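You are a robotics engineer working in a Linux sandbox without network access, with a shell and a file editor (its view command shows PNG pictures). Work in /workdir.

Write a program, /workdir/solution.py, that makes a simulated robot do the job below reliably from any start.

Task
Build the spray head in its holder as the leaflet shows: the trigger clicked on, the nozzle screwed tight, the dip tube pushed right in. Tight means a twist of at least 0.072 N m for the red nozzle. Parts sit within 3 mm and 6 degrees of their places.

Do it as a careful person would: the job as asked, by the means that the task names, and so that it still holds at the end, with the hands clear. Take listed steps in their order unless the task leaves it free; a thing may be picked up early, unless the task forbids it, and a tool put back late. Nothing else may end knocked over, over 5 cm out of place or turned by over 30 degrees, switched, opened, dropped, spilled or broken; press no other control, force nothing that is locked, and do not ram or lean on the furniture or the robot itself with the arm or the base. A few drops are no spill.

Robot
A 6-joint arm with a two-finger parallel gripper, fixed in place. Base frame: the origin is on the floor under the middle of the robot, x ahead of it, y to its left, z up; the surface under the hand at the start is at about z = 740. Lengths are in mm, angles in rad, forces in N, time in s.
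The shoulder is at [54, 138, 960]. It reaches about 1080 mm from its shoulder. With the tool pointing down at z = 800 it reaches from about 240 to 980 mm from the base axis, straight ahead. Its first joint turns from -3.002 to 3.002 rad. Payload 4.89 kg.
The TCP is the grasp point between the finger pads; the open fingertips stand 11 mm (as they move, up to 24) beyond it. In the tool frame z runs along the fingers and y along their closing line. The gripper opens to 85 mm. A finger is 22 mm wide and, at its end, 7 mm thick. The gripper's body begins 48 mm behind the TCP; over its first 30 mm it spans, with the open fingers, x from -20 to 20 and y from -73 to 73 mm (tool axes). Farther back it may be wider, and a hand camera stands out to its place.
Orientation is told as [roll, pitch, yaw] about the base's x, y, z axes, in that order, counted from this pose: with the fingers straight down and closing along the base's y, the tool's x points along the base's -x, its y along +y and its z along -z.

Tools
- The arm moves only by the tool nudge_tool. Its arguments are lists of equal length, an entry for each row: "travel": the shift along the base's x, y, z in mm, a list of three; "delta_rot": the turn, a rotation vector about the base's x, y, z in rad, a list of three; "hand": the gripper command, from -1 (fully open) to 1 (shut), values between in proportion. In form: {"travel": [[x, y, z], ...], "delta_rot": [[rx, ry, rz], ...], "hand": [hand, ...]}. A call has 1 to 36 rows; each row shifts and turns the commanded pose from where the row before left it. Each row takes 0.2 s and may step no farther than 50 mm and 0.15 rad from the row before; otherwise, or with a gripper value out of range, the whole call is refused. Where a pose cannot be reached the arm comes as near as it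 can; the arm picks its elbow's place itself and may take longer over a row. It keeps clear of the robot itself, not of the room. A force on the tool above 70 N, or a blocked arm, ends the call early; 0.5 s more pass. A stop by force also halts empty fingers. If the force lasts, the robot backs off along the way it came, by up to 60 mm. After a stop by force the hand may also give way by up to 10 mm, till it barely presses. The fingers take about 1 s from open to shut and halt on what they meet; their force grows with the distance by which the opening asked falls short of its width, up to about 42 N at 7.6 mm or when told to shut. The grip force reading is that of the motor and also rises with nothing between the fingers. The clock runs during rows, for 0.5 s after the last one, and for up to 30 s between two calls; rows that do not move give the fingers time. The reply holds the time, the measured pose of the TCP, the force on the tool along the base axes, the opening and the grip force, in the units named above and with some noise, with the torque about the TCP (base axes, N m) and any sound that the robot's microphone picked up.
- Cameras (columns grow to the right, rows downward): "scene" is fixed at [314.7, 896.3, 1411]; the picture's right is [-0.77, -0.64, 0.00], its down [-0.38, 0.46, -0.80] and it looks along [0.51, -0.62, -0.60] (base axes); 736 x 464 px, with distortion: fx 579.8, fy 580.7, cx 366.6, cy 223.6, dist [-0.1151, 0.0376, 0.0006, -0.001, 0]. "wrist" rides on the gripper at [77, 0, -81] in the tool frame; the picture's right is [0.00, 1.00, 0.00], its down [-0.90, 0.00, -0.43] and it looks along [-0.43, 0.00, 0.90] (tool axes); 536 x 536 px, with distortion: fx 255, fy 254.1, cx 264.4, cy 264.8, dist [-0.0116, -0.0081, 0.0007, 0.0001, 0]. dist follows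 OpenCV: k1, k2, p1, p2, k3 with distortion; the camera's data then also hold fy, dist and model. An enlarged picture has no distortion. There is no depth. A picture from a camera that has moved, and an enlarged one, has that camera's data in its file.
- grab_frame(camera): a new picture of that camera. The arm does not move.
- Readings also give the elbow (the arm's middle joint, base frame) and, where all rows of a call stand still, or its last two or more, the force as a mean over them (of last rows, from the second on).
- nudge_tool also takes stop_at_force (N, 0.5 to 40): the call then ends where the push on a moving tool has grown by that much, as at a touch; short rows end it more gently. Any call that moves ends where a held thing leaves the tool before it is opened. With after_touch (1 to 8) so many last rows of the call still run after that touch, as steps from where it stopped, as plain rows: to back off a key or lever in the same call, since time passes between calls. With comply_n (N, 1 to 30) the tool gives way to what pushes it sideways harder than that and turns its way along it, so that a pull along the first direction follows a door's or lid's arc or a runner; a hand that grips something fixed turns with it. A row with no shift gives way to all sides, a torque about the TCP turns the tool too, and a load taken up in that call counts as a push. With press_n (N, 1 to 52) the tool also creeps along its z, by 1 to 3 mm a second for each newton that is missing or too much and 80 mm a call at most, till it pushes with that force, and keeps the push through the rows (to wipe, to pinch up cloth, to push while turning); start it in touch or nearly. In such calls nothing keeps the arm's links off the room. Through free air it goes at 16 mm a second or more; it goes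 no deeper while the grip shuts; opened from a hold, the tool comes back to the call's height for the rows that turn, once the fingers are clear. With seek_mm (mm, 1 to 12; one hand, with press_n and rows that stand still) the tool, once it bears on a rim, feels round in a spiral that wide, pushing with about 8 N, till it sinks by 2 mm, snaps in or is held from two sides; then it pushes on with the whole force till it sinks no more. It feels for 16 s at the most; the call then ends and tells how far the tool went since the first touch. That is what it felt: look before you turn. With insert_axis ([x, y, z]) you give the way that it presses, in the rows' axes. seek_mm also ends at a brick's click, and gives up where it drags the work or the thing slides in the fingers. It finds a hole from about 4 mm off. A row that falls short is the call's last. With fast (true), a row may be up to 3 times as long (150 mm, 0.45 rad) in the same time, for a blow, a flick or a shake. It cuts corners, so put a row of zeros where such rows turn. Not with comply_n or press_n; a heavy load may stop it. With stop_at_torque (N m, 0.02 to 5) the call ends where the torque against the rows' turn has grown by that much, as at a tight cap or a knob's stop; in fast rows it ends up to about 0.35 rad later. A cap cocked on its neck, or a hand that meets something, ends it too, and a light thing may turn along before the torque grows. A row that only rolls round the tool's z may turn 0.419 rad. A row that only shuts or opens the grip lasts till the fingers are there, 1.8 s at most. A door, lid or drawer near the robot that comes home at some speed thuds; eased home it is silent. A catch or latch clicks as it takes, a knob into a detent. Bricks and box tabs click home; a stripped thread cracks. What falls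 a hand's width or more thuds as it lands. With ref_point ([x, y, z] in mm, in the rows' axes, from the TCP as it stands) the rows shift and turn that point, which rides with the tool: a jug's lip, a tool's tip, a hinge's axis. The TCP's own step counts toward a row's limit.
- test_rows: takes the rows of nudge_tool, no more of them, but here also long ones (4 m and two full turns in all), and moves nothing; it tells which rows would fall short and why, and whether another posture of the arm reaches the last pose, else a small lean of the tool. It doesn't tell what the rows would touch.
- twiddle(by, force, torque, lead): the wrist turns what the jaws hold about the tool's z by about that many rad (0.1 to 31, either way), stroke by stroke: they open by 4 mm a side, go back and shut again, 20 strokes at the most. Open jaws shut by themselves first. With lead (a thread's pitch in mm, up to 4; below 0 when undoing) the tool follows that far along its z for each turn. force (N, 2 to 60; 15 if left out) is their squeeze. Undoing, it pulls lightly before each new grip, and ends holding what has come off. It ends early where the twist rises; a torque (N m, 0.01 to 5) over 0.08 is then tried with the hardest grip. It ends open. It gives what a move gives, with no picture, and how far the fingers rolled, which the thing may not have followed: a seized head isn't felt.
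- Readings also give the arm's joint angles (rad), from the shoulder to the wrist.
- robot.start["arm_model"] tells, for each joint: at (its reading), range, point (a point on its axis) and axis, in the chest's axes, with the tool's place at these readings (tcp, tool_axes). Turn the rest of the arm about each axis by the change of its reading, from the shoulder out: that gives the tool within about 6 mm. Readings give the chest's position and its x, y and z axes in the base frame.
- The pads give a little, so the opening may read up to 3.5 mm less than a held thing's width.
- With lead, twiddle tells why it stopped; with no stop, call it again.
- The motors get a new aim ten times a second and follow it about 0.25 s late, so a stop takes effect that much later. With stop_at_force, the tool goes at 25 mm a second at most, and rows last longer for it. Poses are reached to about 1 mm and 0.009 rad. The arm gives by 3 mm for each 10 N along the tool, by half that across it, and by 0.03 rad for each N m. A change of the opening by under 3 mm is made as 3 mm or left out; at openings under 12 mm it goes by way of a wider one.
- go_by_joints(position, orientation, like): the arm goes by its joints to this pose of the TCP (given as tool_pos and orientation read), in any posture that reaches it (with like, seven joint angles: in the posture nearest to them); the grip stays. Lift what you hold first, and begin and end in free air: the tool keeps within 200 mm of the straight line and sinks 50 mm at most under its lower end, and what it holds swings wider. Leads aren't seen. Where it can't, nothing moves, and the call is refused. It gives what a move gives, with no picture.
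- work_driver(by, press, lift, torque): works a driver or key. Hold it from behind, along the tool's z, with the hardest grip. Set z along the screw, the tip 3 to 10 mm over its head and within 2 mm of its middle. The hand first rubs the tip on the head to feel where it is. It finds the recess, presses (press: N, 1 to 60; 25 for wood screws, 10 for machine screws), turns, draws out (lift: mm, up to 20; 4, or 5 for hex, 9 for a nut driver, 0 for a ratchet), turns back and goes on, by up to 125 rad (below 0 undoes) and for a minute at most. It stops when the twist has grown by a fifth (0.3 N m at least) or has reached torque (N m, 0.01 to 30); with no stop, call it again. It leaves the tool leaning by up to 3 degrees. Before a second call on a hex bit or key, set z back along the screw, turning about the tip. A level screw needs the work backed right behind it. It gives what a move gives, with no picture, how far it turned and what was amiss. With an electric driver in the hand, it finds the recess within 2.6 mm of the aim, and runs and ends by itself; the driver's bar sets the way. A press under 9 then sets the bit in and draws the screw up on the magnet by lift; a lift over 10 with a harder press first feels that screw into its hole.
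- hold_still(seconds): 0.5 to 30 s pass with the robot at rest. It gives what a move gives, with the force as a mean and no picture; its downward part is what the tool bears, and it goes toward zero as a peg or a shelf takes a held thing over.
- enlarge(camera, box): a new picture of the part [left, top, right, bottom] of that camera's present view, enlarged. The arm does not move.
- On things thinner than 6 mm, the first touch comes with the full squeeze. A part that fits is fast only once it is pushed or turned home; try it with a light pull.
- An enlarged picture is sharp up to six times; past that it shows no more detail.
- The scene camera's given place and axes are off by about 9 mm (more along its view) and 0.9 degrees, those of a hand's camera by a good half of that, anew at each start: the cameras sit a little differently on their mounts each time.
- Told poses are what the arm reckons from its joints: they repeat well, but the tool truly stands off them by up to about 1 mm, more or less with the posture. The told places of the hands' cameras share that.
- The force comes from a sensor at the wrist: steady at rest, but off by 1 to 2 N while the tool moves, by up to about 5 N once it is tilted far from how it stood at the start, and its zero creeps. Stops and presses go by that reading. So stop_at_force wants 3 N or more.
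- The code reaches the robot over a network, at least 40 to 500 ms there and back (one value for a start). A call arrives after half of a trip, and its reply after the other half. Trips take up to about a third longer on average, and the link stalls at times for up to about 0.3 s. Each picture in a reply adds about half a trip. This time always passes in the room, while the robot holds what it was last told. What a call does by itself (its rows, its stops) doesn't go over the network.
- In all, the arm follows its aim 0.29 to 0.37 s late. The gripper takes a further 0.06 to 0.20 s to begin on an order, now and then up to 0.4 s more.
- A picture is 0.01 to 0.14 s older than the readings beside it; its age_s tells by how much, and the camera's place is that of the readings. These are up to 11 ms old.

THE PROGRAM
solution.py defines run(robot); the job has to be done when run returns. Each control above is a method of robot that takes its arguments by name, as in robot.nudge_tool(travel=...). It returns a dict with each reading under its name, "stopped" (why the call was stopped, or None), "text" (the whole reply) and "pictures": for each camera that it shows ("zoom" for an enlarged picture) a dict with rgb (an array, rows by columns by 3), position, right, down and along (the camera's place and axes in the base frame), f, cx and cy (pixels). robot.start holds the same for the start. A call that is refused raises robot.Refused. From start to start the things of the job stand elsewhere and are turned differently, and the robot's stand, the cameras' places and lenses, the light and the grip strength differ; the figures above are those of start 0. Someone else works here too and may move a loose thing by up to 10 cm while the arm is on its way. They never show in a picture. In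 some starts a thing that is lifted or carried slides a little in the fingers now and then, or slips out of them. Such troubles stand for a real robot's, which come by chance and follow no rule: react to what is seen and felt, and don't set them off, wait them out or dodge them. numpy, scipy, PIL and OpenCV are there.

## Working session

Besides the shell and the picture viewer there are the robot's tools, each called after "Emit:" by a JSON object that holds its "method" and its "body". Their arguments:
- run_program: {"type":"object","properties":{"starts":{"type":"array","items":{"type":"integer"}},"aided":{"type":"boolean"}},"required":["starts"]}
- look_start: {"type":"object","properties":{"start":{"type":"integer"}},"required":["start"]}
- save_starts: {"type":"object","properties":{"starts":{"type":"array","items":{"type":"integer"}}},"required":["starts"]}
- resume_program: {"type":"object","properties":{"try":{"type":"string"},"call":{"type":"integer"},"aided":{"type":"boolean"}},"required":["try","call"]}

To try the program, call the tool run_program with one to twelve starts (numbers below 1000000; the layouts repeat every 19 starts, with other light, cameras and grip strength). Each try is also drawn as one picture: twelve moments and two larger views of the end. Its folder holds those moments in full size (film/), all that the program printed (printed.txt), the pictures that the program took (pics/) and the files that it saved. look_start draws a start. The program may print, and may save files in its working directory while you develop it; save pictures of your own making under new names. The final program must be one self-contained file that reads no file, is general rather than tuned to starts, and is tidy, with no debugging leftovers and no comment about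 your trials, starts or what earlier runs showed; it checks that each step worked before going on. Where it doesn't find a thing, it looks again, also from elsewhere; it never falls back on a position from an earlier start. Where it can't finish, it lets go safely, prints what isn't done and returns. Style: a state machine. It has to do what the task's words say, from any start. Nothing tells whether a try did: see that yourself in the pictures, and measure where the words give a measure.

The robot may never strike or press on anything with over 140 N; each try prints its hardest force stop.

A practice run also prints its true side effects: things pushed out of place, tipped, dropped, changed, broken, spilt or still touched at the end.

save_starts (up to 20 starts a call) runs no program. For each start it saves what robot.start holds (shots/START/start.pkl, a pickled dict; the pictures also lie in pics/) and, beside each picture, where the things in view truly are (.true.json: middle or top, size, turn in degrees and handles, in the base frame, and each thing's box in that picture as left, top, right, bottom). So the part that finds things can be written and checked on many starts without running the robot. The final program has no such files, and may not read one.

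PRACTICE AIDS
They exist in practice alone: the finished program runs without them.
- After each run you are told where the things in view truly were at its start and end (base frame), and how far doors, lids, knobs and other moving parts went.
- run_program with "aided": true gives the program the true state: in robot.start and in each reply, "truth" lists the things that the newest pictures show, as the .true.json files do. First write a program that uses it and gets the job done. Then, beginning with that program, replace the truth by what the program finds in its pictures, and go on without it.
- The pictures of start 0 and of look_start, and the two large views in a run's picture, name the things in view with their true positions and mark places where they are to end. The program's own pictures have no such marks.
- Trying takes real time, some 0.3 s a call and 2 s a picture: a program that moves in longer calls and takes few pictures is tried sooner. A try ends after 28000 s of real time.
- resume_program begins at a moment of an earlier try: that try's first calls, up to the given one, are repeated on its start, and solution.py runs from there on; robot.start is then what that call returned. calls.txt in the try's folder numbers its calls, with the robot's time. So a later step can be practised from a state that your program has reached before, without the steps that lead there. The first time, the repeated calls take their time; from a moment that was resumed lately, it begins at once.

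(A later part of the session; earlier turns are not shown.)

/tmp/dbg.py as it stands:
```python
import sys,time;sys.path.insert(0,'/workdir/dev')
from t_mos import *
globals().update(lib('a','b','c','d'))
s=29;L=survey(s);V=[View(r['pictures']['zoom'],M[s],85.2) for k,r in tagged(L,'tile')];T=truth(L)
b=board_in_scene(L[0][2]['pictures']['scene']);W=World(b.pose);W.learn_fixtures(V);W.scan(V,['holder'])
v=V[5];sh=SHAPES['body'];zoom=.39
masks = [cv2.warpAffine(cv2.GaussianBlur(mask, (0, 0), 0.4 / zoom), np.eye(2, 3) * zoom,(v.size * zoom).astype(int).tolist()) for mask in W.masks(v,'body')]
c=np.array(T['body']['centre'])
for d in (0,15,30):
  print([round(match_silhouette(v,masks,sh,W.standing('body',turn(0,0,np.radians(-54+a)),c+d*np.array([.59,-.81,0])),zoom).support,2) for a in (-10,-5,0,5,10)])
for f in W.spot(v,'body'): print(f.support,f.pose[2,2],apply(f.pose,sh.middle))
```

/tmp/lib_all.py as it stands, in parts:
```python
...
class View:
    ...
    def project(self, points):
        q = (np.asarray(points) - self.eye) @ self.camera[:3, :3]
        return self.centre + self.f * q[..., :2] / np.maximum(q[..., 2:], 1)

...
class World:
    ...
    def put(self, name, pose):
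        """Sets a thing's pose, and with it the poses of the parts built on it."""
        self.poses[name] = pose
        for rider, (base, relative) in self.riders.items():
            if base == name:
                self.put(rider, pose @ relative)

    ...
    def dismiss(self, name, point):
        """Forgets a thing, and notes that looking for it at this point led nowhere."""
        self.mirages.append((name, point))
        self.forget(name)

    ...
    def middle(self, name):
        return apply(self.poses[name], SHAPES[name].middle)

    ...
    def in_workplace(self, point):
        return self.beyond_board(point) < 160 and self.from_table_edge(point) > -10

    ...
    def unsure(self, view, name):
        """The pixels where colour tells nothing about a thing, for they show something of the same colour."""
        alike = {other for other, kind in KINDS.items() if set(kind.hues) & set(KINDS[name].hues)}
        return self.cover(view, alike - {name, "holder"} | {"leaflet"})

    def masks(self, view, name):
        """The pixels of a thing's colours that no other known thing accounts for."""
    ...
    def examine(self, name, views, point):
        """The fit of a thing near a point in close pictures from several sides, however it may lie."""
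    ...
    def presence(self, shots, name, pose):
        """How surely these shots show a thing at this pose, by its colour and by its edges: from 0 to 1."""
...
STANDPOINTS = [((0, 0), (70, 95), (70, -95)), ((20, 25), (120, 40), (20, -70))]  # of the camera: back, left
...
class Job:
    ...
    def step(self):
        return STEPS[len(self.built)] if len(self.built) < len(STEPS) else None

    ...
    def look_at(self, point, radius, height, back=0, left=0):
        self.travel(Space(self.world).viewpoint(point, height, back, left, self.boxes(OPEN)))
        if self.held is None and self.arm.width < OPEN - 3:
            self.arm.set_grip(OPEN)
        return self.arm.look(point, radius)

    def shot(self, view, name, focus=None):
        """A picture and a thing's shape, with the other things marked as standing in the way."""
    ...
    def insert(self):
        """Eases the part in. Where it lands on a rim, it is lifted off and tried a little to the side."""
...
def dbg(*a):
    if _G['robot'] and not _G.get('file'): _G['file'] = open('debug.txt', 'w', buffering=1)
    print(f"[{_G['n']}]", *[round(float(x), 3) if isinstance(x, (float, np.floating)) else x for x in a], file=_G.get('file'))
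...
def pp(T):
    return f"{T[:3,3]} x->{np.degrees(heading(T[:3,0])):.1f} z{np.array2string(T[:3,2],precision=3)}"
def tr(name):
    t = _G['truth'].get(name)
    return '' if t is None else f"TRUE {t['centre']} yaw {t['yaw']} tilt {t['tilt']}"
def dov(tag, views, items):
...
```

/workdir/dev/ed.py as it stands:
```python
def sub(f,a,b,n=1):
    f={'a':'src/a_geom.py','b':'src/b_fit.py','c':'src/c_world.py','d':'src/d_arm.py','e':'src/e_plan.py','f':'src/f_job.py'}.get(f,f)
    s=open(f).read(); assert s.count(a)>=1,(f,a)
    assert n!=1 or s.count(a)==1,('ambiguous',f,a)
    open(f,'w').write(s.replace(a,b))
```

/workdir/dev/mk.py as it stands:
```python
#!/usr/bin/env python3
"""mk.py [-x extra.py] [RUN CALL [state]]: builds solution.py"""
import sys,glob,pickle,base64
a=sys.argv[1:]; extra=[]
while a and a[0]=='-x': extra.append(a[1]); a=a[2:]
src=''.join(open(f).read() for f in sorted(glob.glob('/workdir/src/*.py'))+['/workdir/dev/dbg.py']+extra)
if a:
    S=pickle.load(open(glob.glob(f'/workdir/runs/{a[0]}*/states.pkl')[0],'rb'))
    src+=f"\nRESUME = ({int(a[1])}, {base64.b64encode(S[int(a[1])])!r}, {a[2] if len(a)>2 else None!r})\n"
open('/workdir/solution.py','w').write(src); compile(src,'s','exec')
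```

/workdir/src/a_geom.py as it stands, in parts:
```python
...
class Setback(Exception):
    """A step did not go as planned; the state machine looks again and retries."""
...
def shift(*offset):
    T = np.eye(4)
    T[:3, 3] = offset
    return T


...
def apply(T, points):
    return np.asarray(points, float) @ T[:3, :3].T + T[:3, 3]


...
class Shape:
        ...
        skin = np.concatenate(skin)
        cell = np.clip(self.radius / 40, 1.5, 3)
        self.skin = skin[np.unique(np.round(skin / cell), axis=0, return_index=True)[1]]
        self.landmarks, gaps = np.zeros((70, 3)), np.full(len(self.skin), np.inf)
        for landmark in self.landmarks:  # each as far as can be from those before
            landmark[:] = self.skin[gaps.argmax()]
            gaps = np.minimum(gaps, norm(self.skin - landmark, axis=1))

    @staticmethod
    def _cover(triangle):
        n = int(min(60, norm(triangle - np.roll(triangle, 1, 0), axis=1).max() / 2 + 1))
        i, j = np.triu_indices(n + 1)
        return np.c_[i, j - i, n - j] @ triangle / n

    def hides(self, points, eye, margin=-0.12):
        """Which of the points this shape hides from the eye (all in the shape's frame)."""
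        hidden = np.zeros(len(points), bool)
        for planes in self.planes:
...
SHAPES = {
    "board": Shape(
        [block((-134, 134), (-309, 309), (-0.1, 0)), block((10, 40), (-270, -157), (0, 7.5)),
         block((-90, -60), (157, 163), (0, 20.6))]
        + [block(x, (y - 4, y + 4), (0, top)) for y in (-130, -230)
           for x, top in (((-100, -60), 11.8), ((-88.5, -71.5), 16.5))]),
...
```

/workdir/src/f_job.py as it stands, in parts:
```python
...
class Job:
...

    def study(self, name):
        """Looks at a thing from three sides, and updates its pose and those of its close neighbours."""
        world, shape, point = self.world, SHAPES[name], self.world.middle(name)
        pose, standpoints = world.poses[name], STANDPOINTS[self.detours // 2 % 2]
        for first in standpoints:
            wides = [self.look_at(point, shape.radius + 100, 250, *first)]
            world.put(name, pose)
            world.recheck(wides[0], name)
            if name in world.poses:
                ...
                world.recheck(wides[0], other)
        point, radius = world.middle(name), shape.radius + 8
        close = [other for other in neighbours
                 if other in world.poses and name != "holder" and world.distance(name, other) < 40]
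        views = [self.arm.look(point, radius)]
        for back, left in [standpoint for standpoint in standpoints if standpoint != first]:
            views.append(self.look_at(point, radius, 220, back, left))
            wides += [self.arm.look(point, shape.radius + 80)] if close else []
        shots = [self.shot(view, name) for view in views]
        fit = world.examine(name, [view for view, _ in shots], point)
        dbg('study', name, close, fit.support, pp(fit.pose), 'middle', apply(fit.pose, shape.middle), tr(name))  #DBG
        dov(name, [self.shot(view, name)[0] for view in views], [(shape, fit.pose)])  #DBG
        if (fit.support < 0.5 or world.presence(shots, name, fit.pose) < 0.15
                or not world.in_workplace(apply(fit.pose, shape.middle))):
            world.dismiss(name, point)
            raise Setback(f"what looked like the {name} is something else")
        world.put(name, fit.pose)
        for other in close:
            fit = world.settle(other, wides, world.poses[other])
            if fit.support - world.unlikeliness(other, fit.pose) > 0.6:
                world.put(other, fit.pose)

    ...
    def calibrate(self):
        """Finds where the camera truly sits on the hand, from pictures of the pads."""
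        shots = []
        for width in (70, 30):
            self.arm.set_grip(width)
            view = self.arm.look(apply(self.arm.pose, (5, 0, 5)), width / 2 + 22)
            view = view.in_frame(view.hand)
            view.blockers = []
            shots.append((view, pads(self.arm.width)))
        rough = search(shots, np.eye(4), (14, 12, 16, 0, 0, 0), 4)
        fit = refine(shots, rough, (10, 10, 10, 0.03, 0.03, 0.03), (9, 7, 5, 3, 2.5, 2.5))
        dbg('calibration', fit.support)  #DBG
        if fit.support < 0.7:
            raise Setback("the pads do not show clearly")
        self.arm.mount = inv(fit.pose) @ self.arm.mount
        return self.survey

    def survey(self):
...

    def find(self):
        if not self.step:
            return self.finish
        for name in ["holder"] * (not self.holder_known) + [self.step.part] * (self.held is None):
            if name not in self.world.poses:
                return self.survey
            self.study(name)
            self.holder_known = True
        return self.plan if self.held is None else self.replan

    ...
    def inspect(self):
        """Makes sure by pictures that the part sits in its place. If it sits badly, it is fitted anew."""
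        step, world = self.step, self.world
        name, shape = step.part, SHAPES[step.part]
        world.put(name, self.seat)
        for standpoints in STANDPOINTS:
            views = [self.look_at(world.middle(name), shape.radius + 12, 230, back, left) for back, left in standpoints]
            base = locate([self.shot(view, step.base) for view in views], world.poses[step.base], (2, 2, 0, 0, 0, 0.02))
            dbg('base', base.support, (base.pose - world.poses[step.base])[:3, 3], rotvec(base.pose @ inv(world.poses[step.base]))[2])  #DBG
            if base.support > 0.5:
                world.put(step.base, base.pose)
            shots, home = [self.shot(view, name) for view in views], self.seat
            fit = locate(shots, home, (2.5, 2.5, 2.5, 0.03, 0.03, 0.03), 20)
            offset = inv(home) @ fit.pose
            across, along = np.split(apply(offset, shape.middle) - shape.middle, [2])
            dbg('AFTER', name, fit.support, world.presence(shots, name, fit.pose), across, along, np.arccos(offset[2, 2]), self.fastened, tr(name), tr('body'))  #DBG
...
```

```bash
cd /workdir; for s in 125 130; do echo == $s; grep -v "in hand\|line up\|examine" runs/037_start$s/debug.txt | tac | sed '/HOOK/q' | tac | cut -c1-210 | head -32; done; ls runs/037_start125/*after* runs/037_start130/*after*
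```

```text
== 125
[216] HOOK dropped trigger 0.99 [660.7 342.4 945.3] 0.0 TRUE [648.0, 300.0, 823.0] yaw -104.0 tilt 45
[216] setback: the part has left the fingers
[216] STATE recover trigger t=384 cpu=77
[217] STATE inspect trigger t=384 cpu=77
[224] base 0.783 [-0.38 -0.15 -0.  ] 0.003
[224] AFTER trigger 0.399 0.283 [-2.23 -0.18] [-0.59] 0.025 False TRUE [648.0, 300.0, 823.0] yaw -104.0 tilt 45 TRUE [652.0, 314.0, 809.0] yaw -106.0 tilt 0
[230] base 0.695 [ 0.17 -0.06 -0.  ] -0.005
[230] AFTER trigger 0.33 0.228 [3.67 0.4 ] [-1.19] 0.023 False TRUE [648.0, 300.0, 823.0] yaw -104.0 tilt 45 TRUE [652.0, 314.0, 809.0] yaw -106.0 tilt 0
[230] setback: the trigger is not in its place
[230] STATE find trigger t=406 cpu=82
[232]   scan trigger ['0.44+0.43@[617. 279.]', '0.43+0.37@[671. 257.]', '0.42+0.31@[675. 260.]', '0.39+0.37@[616. 275.]', '0.39+0.68@[679. 308.]'] TRUE [648.0, 300.0, 823.0] yaw -104.0 tilt 45
[237] study holder [] 0.884 [637.93 263.29 748.7 ] x->-105.6 z[-0.  0.  1.] middle [637.93 263.29 771.6 ] TRUE [637.0, 264.0, 772.0] yaw -106.0 tilt 0
[239]   scan trigger ['0.30+0.32@[637. 290.]'] TRUE [648.0, 300.0, 823.0] yaw -104.0 tilt 45
[244] study trigger [] 0.456 [652.74 327.06 816.1 ] x->-103.0 z[-0.012 -0.255 -0.967] middle [647.98 303.44 806.87] TRUE [648.0, 300.0, 823.0] yaw -104.0 tilt 45
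[244] setback: what looked like the trigger is something else
[244] STATE recover trigger t=430 cpu=92
[245] STATE find trigger t=436 cpu=92
[245] STATE survey trigger t=436 cpu=92
[257]   scan trigger ['0.51+0.43@[714. 312.]', '0.46+0.32@[710. 291.]', '0.43+0.46@[696. 292.]', '0.43+0.28@[706. 290.]', '0.42+0.57@[697. 294.]'] TRUE [648.0, 300.0, 823.0] yaw -104.0 tilt 45
[257] survey {'board': array([612., 271., 759.]), 'leaflet': array([938., 262., 873.]), 'holder': array([638., 263., 772.]), 'tube': array([497., 163., 754.]), 'nozzle': array([763.,  -9., 750.]), 'pin': array(
[257] STATE find trigger t=450 cpu=97
[259]   scan trigger ['0.35+0.50@[626. 311.]', '0.34+0.40@[631. 338.]', '0.33+0.56@[629. 333.]', '0.31+0.31@[600. 255.]', '0.37+0.31@[629. 289.]'] TRUE [648.0, 300.0, 823.0] yaw -104.0 tilt 45
[264] study trigger [] 0.487 [643.14 304.29 779.7 ] x->78.2 z[ 0.108 -0.505  0.857] middle [648.51 314.72 802.68] TRUE [648.0, 300.0, 823.0] yaw -104.0 tilt 45
[264] setback: what looked like the trigger is something else
[264] STATE recover trigger t=464 cpu=103
[265] STATE find trigger t=471 cpu=103
[265] STATE survey trigger t=471 cpu=103
[277]   scan trigger ['0.46+0.60@[690. 324.]', '0.46+0.45@[624. 357.]', '0.45+0.50@[700. 325.]', '0.44+0.58@[703. 341.]', '0.44+0.38@[627. 348.]'] TRUE [648.0, 300.0, 823.0] yaw -104.0 tilt 45
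[277] survey {'board': array([613., 272., 759.]), 'leaflet': array([1330.,  715.,  873.]), 'holder': array([638., 263., 772.]), 'tube': array([497., 163., 754.]), 'nozzle': array([763.,  -9., 750.]), 'pin': arr
[277] STATE find trigger t=488 cpu=110
[279]   scan trigger ['0.39+0.52@[625. 313.]', '0.35+0.35@[624. 305.]', '0.35+0.40@[623. 305.]', '0.31+0.22@[616. 285.]', '0.30+0.33@[606. 280.]'] TRUE [648.0, 300.0, 823.0] yaw -104.0 tilt 45
[284] study trigger [] 0.386 [644.76 300.48 814.4 ] x->78.0 z[ 0.21  -0.275 -0.938] middle [652.15 316.32 795.42] TRUE [648.0, 300.0, 823.0] yaw -104.0 tilt 45
== 130
[389] HOOK dropped piston 0.77 [566.  220.9 939.1] 0.0 TRUE [566.0, 215.0, 857.0] yaw -175.0 tilt 17
[389] setback: the part has left the fingers
[389] STATE recover piston t=801 cpu=223
[390] STATE find piston t=802 cpu=223
[393]   scan piston [] TRUE [566.0, 215.0, 857.0] yaw -175.0 tilt 17
[395]   scan piston ['0.44+0.58@[618. 170.]', '0.43+0.44@[617. 169.]'] TRUE [566.0, 215.0, 857.0] yaw -175.0 tilt 17
[400] study piston [] 0.175 [591.32 202.4  809.63] x->149.7 z[-0.256 -0.921 -0.292] middle [588.3  191.53 806.18] TRUE [566.0, 215.0, 857.0] yaw -175.0 tilt 17
[400] setback: what looked like the piston is something else
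[400] STATE recover piston t=816 cpu=228
[401] STATE find piston t=823 cpu=228
[401] STATE survey piston t=823 cpu=228
[413]   scan piston ['0.50+0.62@[601. 195.]', '0.49+0.52@[595. 191.]'] TRUE [566.0, 215.0, 857.0] yaw -175.0 tilt 17
[413] survey {'board': array([623., 257., 759.]), 'leaflet': array([1330.,  724.,  873.]), 'holder': array([629., 262., 772.]), 'trigger': array([536., 436., 758.]), 'tube': array([495.,  73., 753.]), 'nozzle':
[413] STATE find piston t=841 cpu=232
[415]   scan piston [] TRUE [566.0, 215.0, 857.0] yaw -175.0 tilt 17
[417]   scan piston ['0.44+0.38@[619. 223.]', '0.43+0.33@[619. 221.]'] TRUE [566.0, 215.0, 857.0] yaw -175.0 tilt 17
[422] study piston [] 0.208 [588.16 213.28 803.45] x->69.5 z[-0.1    0.003 -0.995] middle [586.98 213.31 791.71] TRUE [566.0, 215.0, 857.0] yaw -175.0 tilt 17
[422] setback: what looked like the piston is something else
[422] STATE recover piston t=855 cpu=236
[423] STATE find piston t=861 cpu=236
[423] STATE survey piston t=861 cpu=236
[435]   scan piston ['0.46+0.14@[632. 189.]', '0.46+0.12@[630. 182.]'] TRUE [566.0, 215.0, 857.0] yaw -175.0 tilt 17
[435] survey {'board': array([623., 257., 759.]), 'leaflet': array([928., 257., 872.]), 'holder': array([629., 262., 772.]), 'trigger': array([536., 436., 758.]), 'tube': array([495.,  73., 753.]), 'nozzle': ar
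[435] setback: the piston is not to be seen
[435] STATE recover piston t=876 cpu=239
[436] STATE find piston t=881 cpu=239
[436] STATE survey piston t=881 cpu=239
[448]   scan piston ['0.62+0.52@[569. 219.]', '0.61+0.58@[572. 216.]', '0.55+0.70@[577. 216.]', '0.52+0.66@[573. 213.]', '0.42+0.41@[565. 222.]'] TRUE [566.0, 215.0, 857.0] yaw -175.0 tilt 17
[448] survey {'board': array([623., 257., 759.]), 'leaflet': array([1330.,  691.,  873.]), 'holder': array([629., 262., 772.]), 'trigger': array([536., 436., 758.]), 'tube': array([495.,  73., 753.]), 'nozzle':
[448] STATE find piston t=900 cpu=242
[450]   scan piston [] TRUE [566.0, 215.0, 857.0] yaw -175.0 tilt 17
[452]   scan piston ['0.42+0.63@[610. 172.]', '0.42+0.50@[609. 172.]'] TRUE [566.0, 215.0, 857.0] yaw -175.0 tilt 17
runs/037_start125/ov007_57_afterbody.jpg
runs/037_start125/ov021_163_afterspring.jpg
runs/037_start125/ov027_196_afterpiston.jpg
runs/037_start125/ov031_224_aftertrigger.jpg
runs/037_start125/ov032_230_aftertrigger.jpg
runs/037_start130/ov013_104_afterbody.jpg
runs/037_start130/ov036_367_afterspring.jpg
```

```bash
cd /workdir; ls runs/037_start130/ov04* | head -8; python3 - <<'EOF'
import cv2,numpy as np,glob
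a=cv2.imread('runs/037_start125/ov031_224_aftertrigger.jpg'); b=cv2.imread(glob.glob('runs/037_start130/ov*_400_piston.jpg')[0])
cv2.imwrite('/tmp/p.png',np.vstack([a,b]))
EOF
```

```text
runs/037_start130/ov040_400_piston.jpg
runs/037_start130/ov041_422_piston.jpg
runs/037_start130/ov042_457_piston.jpg
runs/037_start130/ov043_477_piston.jpg
runs/037_start130/ov044_510_piston.jpg
runs/037_start130/ov045_530_piston.jpg
runs/037_start130/ov046_563_piston.jpg
runs/037_start130/ov047_585_piston.jpg
```

View /tmp/p.png

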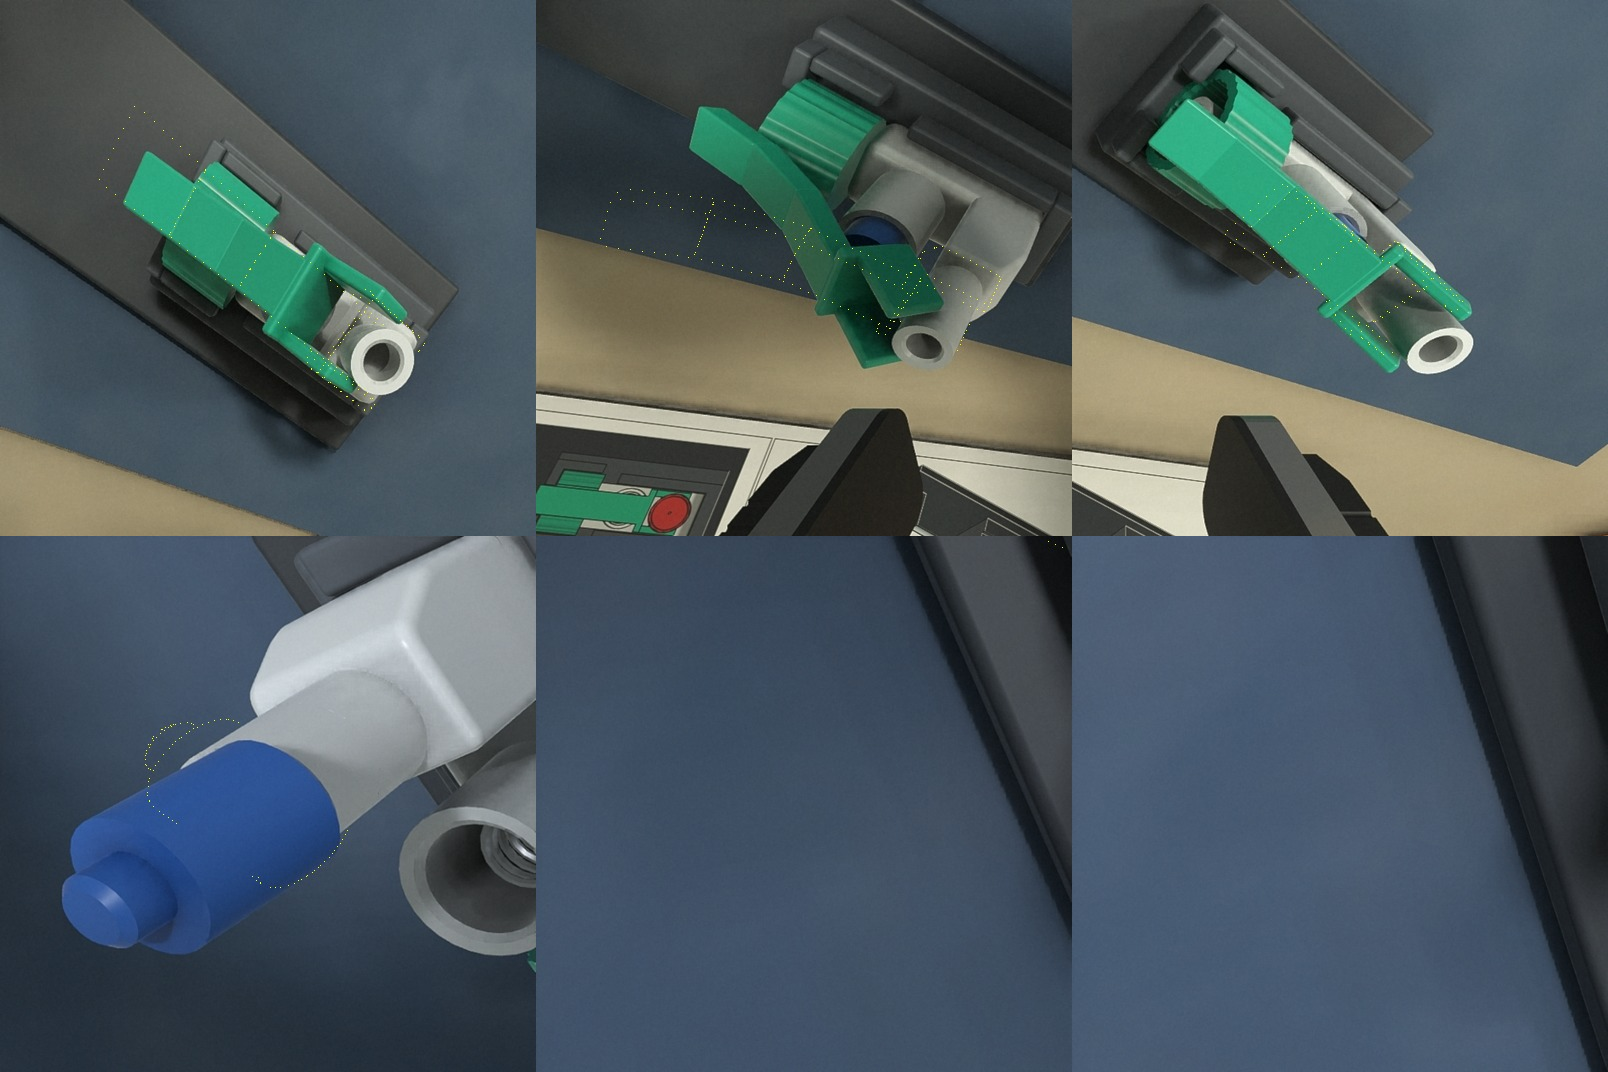

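```bash
cd /workdir; cat > /tmp/e4.py <<'EOF'
import sys; sys.path.insert(0,'dev')
from ed import sub
sub('c','''    @staticmethod
    def settle(''','''    def perch(self, name, views):
        """The point above the holder at which these pictures agree on showing a thing's colour, or None."""
        points, votes = apply(self.poses["holder"], np.mgrid[-130:111:2, -60:61:2, 26:130:2].reshape(3, -1).T), 0
        for view in views:
            u, v = view.project(points).clip(0, view.size - 1).astype(int).T
            votes += (self.masks(view, name)[-1] > 0.6)[v, u] + 0.5 * self.unsure(view, name)[v, u]
        points = points[votes > len(views) - 1]
        dbg('perch', name, len(points), np.median(points, 0) if len(points) else '', tr(name))  #DBG
        return np.median(points, 0) if len(points) > 30 else None

    @staticmethod
    def settle(''')
sub('f','''        shots = [self.shot(view, name) for view in views]
        fit = world.examine(name, [view for view, _ in shots], point)
        dbg('study', name, close, fit.support, pp(fit.pose), 'middle', apply(fit.pose, shape.middle), tr(name))  #DBG
        dov(name, [self.shot(view, name)[0] for view in views], [(shape, fit.pose)])  #DBG
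        if (fit.support < 0.5 or world.presence(shots, name, fit.pose) < 0.15
                or not world.in_workplace(apply(fit.pose, shape.middle))):
            world.dismiss(name, point)
            raise Setback(f"what looked like the {name} is something else")
        world.put(name, fit.pose)
''','''        if not self.identify(name, views, point):
            raise Setback(f"what looked like the {name} is something else")
''')
sub('f','''    def study(self, name):''','''    def look_round(self, point, radius, standpoints=STANDPOINTS[0]):
        return [self.look_at(point, radius, 230, back, left) for back, left in standpoints]

    def identify(self, name, views, point):
        """Sets a thing's pose from close pictures of a point. Returns whether they do show it there."""
        world, shots = self.world, [self.shot(view, name) for view in views]
        fit = world.examine(name, [view for view, _ in shots], point)
        dbg('study', name, fit.support, pp(fit.pose), 'middle', apply(fit.pose, SHAPES[name].middle), tr(name))  #DBG
        dov(name, [self.shot(view, name)[0] for view in views], [(SHAPES[name], fit.pose)])  #DBG
        world.put(name, fit.pose)
        if fit.support < 0.5 or world.presence(shots, name, fit.pose) < 0.15 or not world.in_workplace(world.middle(name)):
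            world.dismiss(name, point)
        return name in world.poses

    def study(self, name):''')
sub('f','''            views = [self.look_at(world.middle(name), shape.radius + 12, 230, back, left) for back, left in standpoints]
''','''            views = self.look_round(world.middle(name), shape.radius + 12, standpoints)
''')
sub('f','''                return self.survey
            self.study(name)''','''                return self.search_head if self.built and name != "holder" else self.survey
            self.study(name)''')
sub('f','''    def find(self):''','''    def search_head(self):
        """Looks for a lost part on top of the head, before the whole workplace is searched."""
        name, shape = self.step.part, SHAPES[self.step.part]
        point = self.world.perch(name, self.look_round(self.world.middle("body"), 90))
        if point is None:
            return self.survey
        self.world.put(name, shift(*point - shape.middle))
        return self.plan if self.identify(name, self.look_round(point, shape.radius + 12), point) else self.survey

    def find(self):''')
EOF
python3 /tmp/e4.py; python3 dev/mk.py 037_start125 245
```

```text
(no output)
```

Emit:
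{"method": "resume_program", "body": {"try": "037_start125", "call": 245, "aided": true}}

```text
start 125: the program ran to its end; ended at 918 s after 260 calls; force stops 0; side effects: none; picture: runs/040_start125/film.png
truly, at the start (base frame, mm): spray head holder middle [637.0, 264.0, 772.0], turned -106.0 degrees; pump body middle [717.0, 513.0, 785.0], turned 84.0 degrees; steel spring middle [595.0, 17.0, 756.0], turned -142.0 degrees; blue piston middle [589.0, 119.0, 761.0], turned -30.0 degrees; orange swirl pin middle [665.0, 54.0, 759.0], turned -133.0 degrees; white dip tube middle [496.0, 163.0, 754.0], turned -109.0 degrees; green trigger middle [576.0, 440.0, 757.0], turned -53.0 degrees; red nozzle middle [763.0, -8.0, 750.0], turned -89.0 degrees
truly, at the end (base frame, mm): spray head holder middle [638.0, 264.0, 772.0], turned -106.0 degrees; pump body middle [652.0, 315.0, 809.0], turned -106.0 degrees; white dip tube middle [625.0, 217.0, 789.0], turned -106.0 degrees; green trigger middle [650.0, 308.0, 834.0], turned -106.0 degrees; red nozzle middle [659.0, 339.0, 844.0], turned 171.0 degrees; blue work board middle [612.0, 272.0, 755.0], turned -91.0 degrees; leaflet middle [933.0, 263.0, 873.0], turned -82.0 degrees
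done: the spray head is built
```

```bash
cd /workdir; cut -c1-220 runs/040*/debug.txt | grep -v "line up" | head -70; python3 dev/mk.py 037_start130 401
```

```text
[245] STATE find trigger t=436 cpu=2
[245] STATE search_head trigger t=436 cpu=2
[251] perch trigger 720 [642.85 274.73 814.7 ] TRUE [648.0, 300.0, 823.0] yaw -104.0 tilt 45
[257]   examine ['0.25(0.86/0.7/55)', '-0.35(0.34/0.2/37)', '-0.38(0.29/-0.1/41)', '-0.38(0.32/0.4/38)', '-0.06(0.58/-1.0/52)', '-1.94(0.22/1.0/39)']
[257] study trigger 0.857 [654.58 324.9  827.47] x->-104.1 z[-0.181 -0.681  0.71 ] middle [648.24 300.23 823.32] TRUE [648.0, 300.0, 823.0] yaw -104.0 tilt 45
[257] STATE plan trigger t=451 cpu=7
[257] plan True 0 0.173 28.7 [650.96 311.63 852.68] x->75.9 z[ 0.181  0.681 -0.71 ] 3.014 [-8.   -0.   27.58] x->-180.0 z[ 0.  0. -1.]
[257] STATE pick trigger t=451 cpu=8
[260] confirm trigger False 0.91 [-0.4  -1.04 -0.  ] 0.003
[264] gripped 23.1 of 23.2 short 0.0 standoff 23 [-1.3  0.3  0.1] [-0.02, -0.13, -0.18]
[265] STATE carry trigger t=472 cpu=8
[266] in hand trigger 0.83 [1.26 0.12 0.  ] [ 0. -0. -0.]
[266] in hand trigger 0.85 [ 0.16 -0.07  1.01] [ 0.   -0.01 -0.  ]
[269] in hand trigger 0.79 [ 0.01 -0.06  0.  ] [-0.01 -0.   -0.  ]
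[269] in hand trigger 0.79 [-0.89 -0.21  0.8 ] [-0.02 -0.01 -0.  ]
[270] confirm body True 0.88 [-0.54 -0.06  0.  ] 0.0
[271] STATE insert trigger t=480 cpu=9
[273]   stopped: stopped in row 36: the force on the tool changed by as much as was asked; the commanded pose now lies on the row's line, as far along as the tool got
[275] insert 0 0 0 out 1.603 [-0.1 -0.1  2.4]
[275] STATE click_trigger trigger t=491 cpu=9
[276] press [0. 0. 0.] 1.9 [-0.2 -0.2  4.3] [0.04, 0.12, 0.01] 22.8
[277] press [ 0.1  0.1 -0.1] 4.101 [-0.7 -0.5  6.5] [0.07, 0.13, 0.01] 22.8
[278] press [ 0.3  0.2 -0.2] 8.402 [-1.4 -0.5 10.8] [0.03, 0.19, 0.01] 22.8
[279] press [ 0.4  0.4 -0.3] 10.702 [-1.5 -0.7 13.1] [0.02, 0.25, 0.01] 22.8
[280] press [ 0.5  0.7 -0.4] 14.201 [-1.7  0.7 16.6] [0.05, 0.27, 0.02] 22.8
[281]   TEXT heard: snap
[281] press [ 0.5  0.6 -1.4] 15.005 [-3.8 -1.  17.4] [0.02, 0.27, 0.0] 22.8
[282] STATE release trigger t=498 cpu=9
[284] STATE inspect trigger t=502 cpu=9
[291] base 0.894 [ 0.67 -0.27 -0.  ] 0.001
[291] AFTER trigger 0.789 0.637 [-0.01 -0.12] [-0.41] 0.009 True TRUE [650.0, 306.0, 834.0] yaw -106.0 tilt 0 TRUE [652.0, 314.0, 809.0] yaw -106.0 tilt 0
[291] STATE find pin t=513 cpu=10
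[298]   examine ['0.26(0.69/1.0/1)', '0.23(0.65/-1.0/1)', '0.24(0.67/1.0/1)', '0.23(0.67/1.0/1)']
[298] study pin 0.686 [665.76  54.11 748.7 ] x->114.9 z[-0.  0.  1.] middle [665.76  54.11 758.7 ] TRUE [666.0, 54.0, 759.0] yaw -133.0 tilt 0
[298] STATE plan pin t=522 cpu=13
[298] plan True 0 6.996 17.0 [665.76  54.11 788.31] x->171.9 z[ 0. -0. -1.] 2.992 [ 0.   -0.   39.61] x->-56.4 z[-0.  0. -1.]
[298] STATE pick pin t=522 cpu=13
[301] confirm pin False 0.84 [ 0.86 -0.1   0.  ] 0.0
[305] gripped 8.0 of 8.0 short 0.0 standoff 15 [ 0.8 -0.1  0.1] [0.0, 0.11, 0.0]
[306] STATE carry pin t=536 cpu=14
[307] in hand pin 0.87 [ 0.44 -0.14 -0.  ] [ 0.01 -0.    0.  ]
[307] in hand pin 0.85 [ 0.19 -0.18  0.39] [0.01 0.01 0.  ]
[310] in hand pin 0.84 [ 0.01 -0.02 -0.  ] [0. 0. 0.]
[310] in hand pin 0.57 [-0.71 -0.07 -0.83] [-0.01 -0.17 -0.  ]
[311] confirm body True 0.96 [-0.06 -0.03  0.  ] 0.0
[312] STATE insert pin t=544 cpu=14
[315] insert 0 0 0 out -0.858 [0.  0.1 0.4]
[315] STATE release pin t=552 cpu=14
[317] STATE inspect pin t=555 cpu=14
[324] base 0.678 [-0.18 -0.04 -0.  ] 0.007
[324] AFTER pin 0.738 0.594 [-0.36  0.1 ] [-0.09] 0.004 False TRUE [659.0, 338.0, 841.0] yaw -107.0 tilt 0 TRUE [652.0, 314.0, 809.0] yaw -106.0 tilt 0
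[324] STATE find nozzle t=565 cpu=16
[331]   examine ['0.53(0.94/0.0/-0)', '0.17(0.60/-0.0/-0)', '-0.48(0.34/0.6/-5)', '-0.41(0.28/-0.6/-4)', '-0.58(0.27/-0.9/-5)', '0.53(0.95/0.0/-0)', '0.53(0.95/0.0/-0)']
[331] study nozzle 0.951 [752.49  -8.7  750.5 ] x->91.0 z[1.    0.017 0.   ] middle [763.49  -8.52 750.5 ] TRUE [763.0, -8.0, 750.0] yaw -89.0 tilt 90
[331] STATE plan nozzle t=574 cpu=20
[331] plan False 9 6.89 30.0 [763.49  -8.52 769.18] x->-179.0 z[ 0.  0. -1.] 10.453 [562.71  87.68 777.88] x->180.0 z[ 0.  0. -1.]
[331] STATE pick nozzle t=574 cpu=23
[334] confirm nozzle False 0.8 [-0.   -0.11 -0.  ] 0.003
[338] gripped 20.7 of 21.0 short 0.0 standoff 27 [0.3 0.  0.4] [-0.02, 0.05, 0.02]
[339] STATE put_down nozzle t=594 cpu=23
[342]   stopped: stopped in row 9: the force on the tool changed by as much as was asked; the commanded pose now lies on the row's line, as far along as the tool got
[344] put down [ 0.29  0.22 -0.08]
[346] STATE find nozzle t=606 cpu=23
[354]   examine ['0.39(0.74/-0.0/1)', '0.17(0.61/0.1/1)', '-0.06(0.41/0.3/-0)', '-0.03(0.38/-0.2/-1)', '-0.51(0.35/0.5/-6)', '0.38(0.74/-0.0/1)', '0.38(0.74/-0.0/1)']
[354] study nozzle 0.741 [551.63  87.39 759.2 ] x->-90.2 z[ 1.    -0.003 -0.   ] middle [562.63  87.36 759.2 ] TRUE [562.0, 87.0, 759.0] yaw -90.0 tilt 90
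[354] STATE plan nozzle t=616 cpu=27
[354] plan False 5 4.621 30.0 [577.77  87.31 774.64] x->179.8 z[-0.707  0.002 -0.707] 10.724 [551.79  98.6  774.84] x->135.0 z[ 0.5   -0.5   -0.707]
[354] STATE pick nozzle t=616 cpu=28
[357] confirm nozzle False 0.78 [ 1.06 -0.06 -0.  ] -0.0
[361] gripped 20.7 of 21.0 short 0.0 standoff 27 [ 0.7  1.4 -0.6] [-0.14, 0.14, 0.18]
```

Emit:
{"method": "resume_program", "body": {"try": "037_start130", "call": 401, "aided": true}}

```text
start 130: the program ran to its end; ended at 1230 s after 201 calls; force stops 0; side effects: none; picture: runs/041_start130/film.png
truly, at the start (base frame, mm): spray head holder middle [628.0, 261.0, 772.0], turned 38.0 degrees; pump body middle [643.0, 516.0, 785.0], turned 120.0 degrees; steel spring middle [769.0, 16.0, 746.0], turned -95.0 degrees; blue piston middle [493.0, 187.0, 761.0], turned 160.0 degrees; orange swirl pin middle [627.0, 109.0, 759.0], turned -138.0 degrees; white dip tube middle [495.0, 72.0, 754.0], turned 98.0 degrees; green trigger middle [536.0, 436.0, 757.0], turned 6.0 degrees; red nozzle middle [715.0, 10.0, 760.0], turned -1.0 degrees; blue work board middle [623.0, 256.0, 755.0], turned -93.0 degrees
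truly, at the end (base frame, mm): spray head holder middle [628.0, 261.0, 772.0], turned 38.0 degrees; pump body middle [587.0, 229.0, 809.0], turned 38.0 degrees; blue piston middle [586.0, 228.0, 819.0], turned -150.0 degrees; white dip tube middle [667.0, 291.0, 789.0], turned 38.0 degrees; green trigger middle [593.0, 233.0, 834.0], turned 38.0 degrees; red nozzle middle [568.0, 213.0, 844.0], turned 7.0 degrees; blue work board middle [623.0, 256.0, 755.0], turned -93.0 degrees; leaflet middle [924.0, 257.0, 873.0], turned -96.0 degrees
done: the spray head is built
```

```bash
cd /workdir; cut -c1-220 runs/041*/debug.txt | grep -v "line up" | head -50
```

```text
[401] STATE find piston t=823 cpu=2
[401] STATE search_head piston t=823 cpu=2
[407] perch piston 511 [565.72 216.19 858.7 ] TRUE [566.0, 215.0, 857.0] yaw -175.0 tilt 17
[413]   examine ['0.31(0.71/1.0/95)', '0.11(0.62/-1.0/91)', '-0.12(0.37/1.0/96)']
[413] study piston 0.705 [564.54 218.18 846.24] x->128.9 z[ 0.156 -0.233  0.96 ] middle [566.39 215.42 857.57] TRUE [566.0, 215.0, 857.0] yaw -175.0 tilt 17
[413] STATE plan piston t=838 cpu=5
[413] plan True 0 6.121 24.2 [570.37 209.46 882.07] x->-175.2 z[-0.156  0.233 -0.96 ] 4.409 [-0.    0.   37.33] x->172.8 z[ 0. -0. -1.]
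[413] STATE pick piston t=838 cpu=5
[416] confirm piston False 0.89 [ 0.74 -0.01 -0.  ] -0.0
[420] gripped 15.3 of 15.2 short 0.0 standoff 19 [ 0.1 -0.5  0.1] [0.07, -0.01, -0.01]
[421] STATE carry piston t=855 cpu=6
[422] in hand piston 0.85 [ 1.06  0.06 -0.  ] [0. 0. 0.]
[422] in hand piston 0.98 [0.78 0.04 0.07] [ 0.01 -0.02  0.  ]
[425] in hand piston 0.95 [ 0.02 -0.01 -0.  ] [0. 0. 0.]
[425] in hand piston 0.94 [ 0.04 -0.02  0.01] [ 0.  0. -0.]
[426] confirm body True 0.86 [-0.15 -0.15 -0.  ] -0.0
[427] STATE insert piston t=864 cpu=7
[430] insert 0 0 0 out -0.594 [ 0.1 -0.4  1.4]
[430] STATE release piston t=871 cpu=7
[432] STATE inspect piston t=876 cpu=7
[439] base 0.766 [0.03 0.15 0.  ] 0.004
[439] AFTER piston 0.896 0.681 [-0.11  0.09] [0.45] 0.009 False TRUE [586.0, 228.0, 819.0] yaw -150.0 tilt 0 TRUE [587.0, 229.0, 809.0] yaw 38.0 tilt 0
[439] STATE find trigger t=885 cpu=8
[446]   examine ['0.46(0.87/0.9/1)', '0.45(0.86/0.9/1)', '-0.04(0.44/-1.0/3)', '-0.14(0.38/-1.0/-2)', '-0.43(0.34/-0.9/-4)', '0.47(0.87/0.9/1)', '0.47(0.87/0.9/1)']
[446] study trigger 0.875 [511.71 433.84 749.49] x->5.7 z[0.358 0.034 0.933] middle [536.58 436.3  755.93] TRUE [536.0, 436.0, 757.0] yaw 6.0 tilt 21
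[446] STATE plan trigger t=896 cpu=12
[446] plan True 0 5.711 32.2 [514.16 434.05 778.1 ] x->-174.3 z[-0.358 -0.034 -0.933] 3.831 [-8.   -0.   27.58] x->-180.0 z[ 0.  0. -1.]
[446] STATE pick trigger t=896 cpu=12
[449] confirm trigger False 0.85 [1.05 0.24 0.  ] 0.0
[453] gripped 23.1 of 23.2 short 0.0 standoff 23 [ 1.6 -1.1  0.4] [0.14, 0.2, -0.03]
[454] STATE carry trigger t=914 cpu=12
[455] in hand trigger 0.8 [ 1.57 -0.12 -0.  ] [-0.  0.  0.]
[455] in hand trigger 0.86 [ 2.25 -0.18 -0.89] [-0.01 -0.01  0.  ]
[458] in hand trigger 0.84 [-0.28 -0.01 -0.  ] [-0.  0. -0.]
[458] in hand trigger 0.83 [-0.3   0.01  0.04] [-0. -0. -0.]
[459] confirm body True 0.85 [ 0.06 -0.02 -0.  ] -0.0
[460] STATE insert trigger t=923 cpu=13
[462]   stopped: stopped in row 27: the force on the tool changed by as much as was asked; the commanded pose now lies on the row's line, as far along as the tool got
[464] insert 0 0 0 out 11.605 [ 0.2 -0.7  0.9]
[466] in hand trigger 0.85 [-0.03  0.01  0.  ] [ 0. -0. -0.]
[466] in hand trigger 0.83 [ 0.18  0.04 -0.17] [ 0.  0. -0.]
[469] insert 0 -0.7 0 out 0.907 [-0.1 -1.1  1.1]
[469] STATE click_trigger trigger t=945 cpu=13
[470] press [ 0.1  0.  -0.1] 3.698 [-0.7 -1.   4.8] [0.13, 0.0, 0.0] 23.1
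[471] press [ 0.3  0.1 -0.2] 6.398 [-1.  -1.1  7.5] [0.12, 0.0, 0.0] 23.1
[472] press [ 0.2  0.3 -0.3] 10.799 [-0.5 -1.3 11.9] [0.05, -0.02, -0.01] 22.8
[473] press [ 0.8  0.4 -0.4] 13.296 [-1.9 -1.4 14.4] [0.12, 0.04, 0.01] 22.8
[474] press [ 0.9  0.3 -0.5] 17.597 [-0.6 -0.4 18.7] [0.12, 0.04, 0.01] 22.8
[475] press [ 1.1  0.5 -0.6] 20.198 [-1.7 -2.1 21.3] [0.12, 0.06, -0.01] 22.8
[476]   TEXT heard: snap
```

```bash
cd /workdir; python3 dev/final.py; python3 dev/mk.py
```

```text
long 1439 123 if fit.support < 0.5 or world.presence(shots, name, fit.pose) < 0.15 o
1845 lines ['tr(', 'tr(']
```

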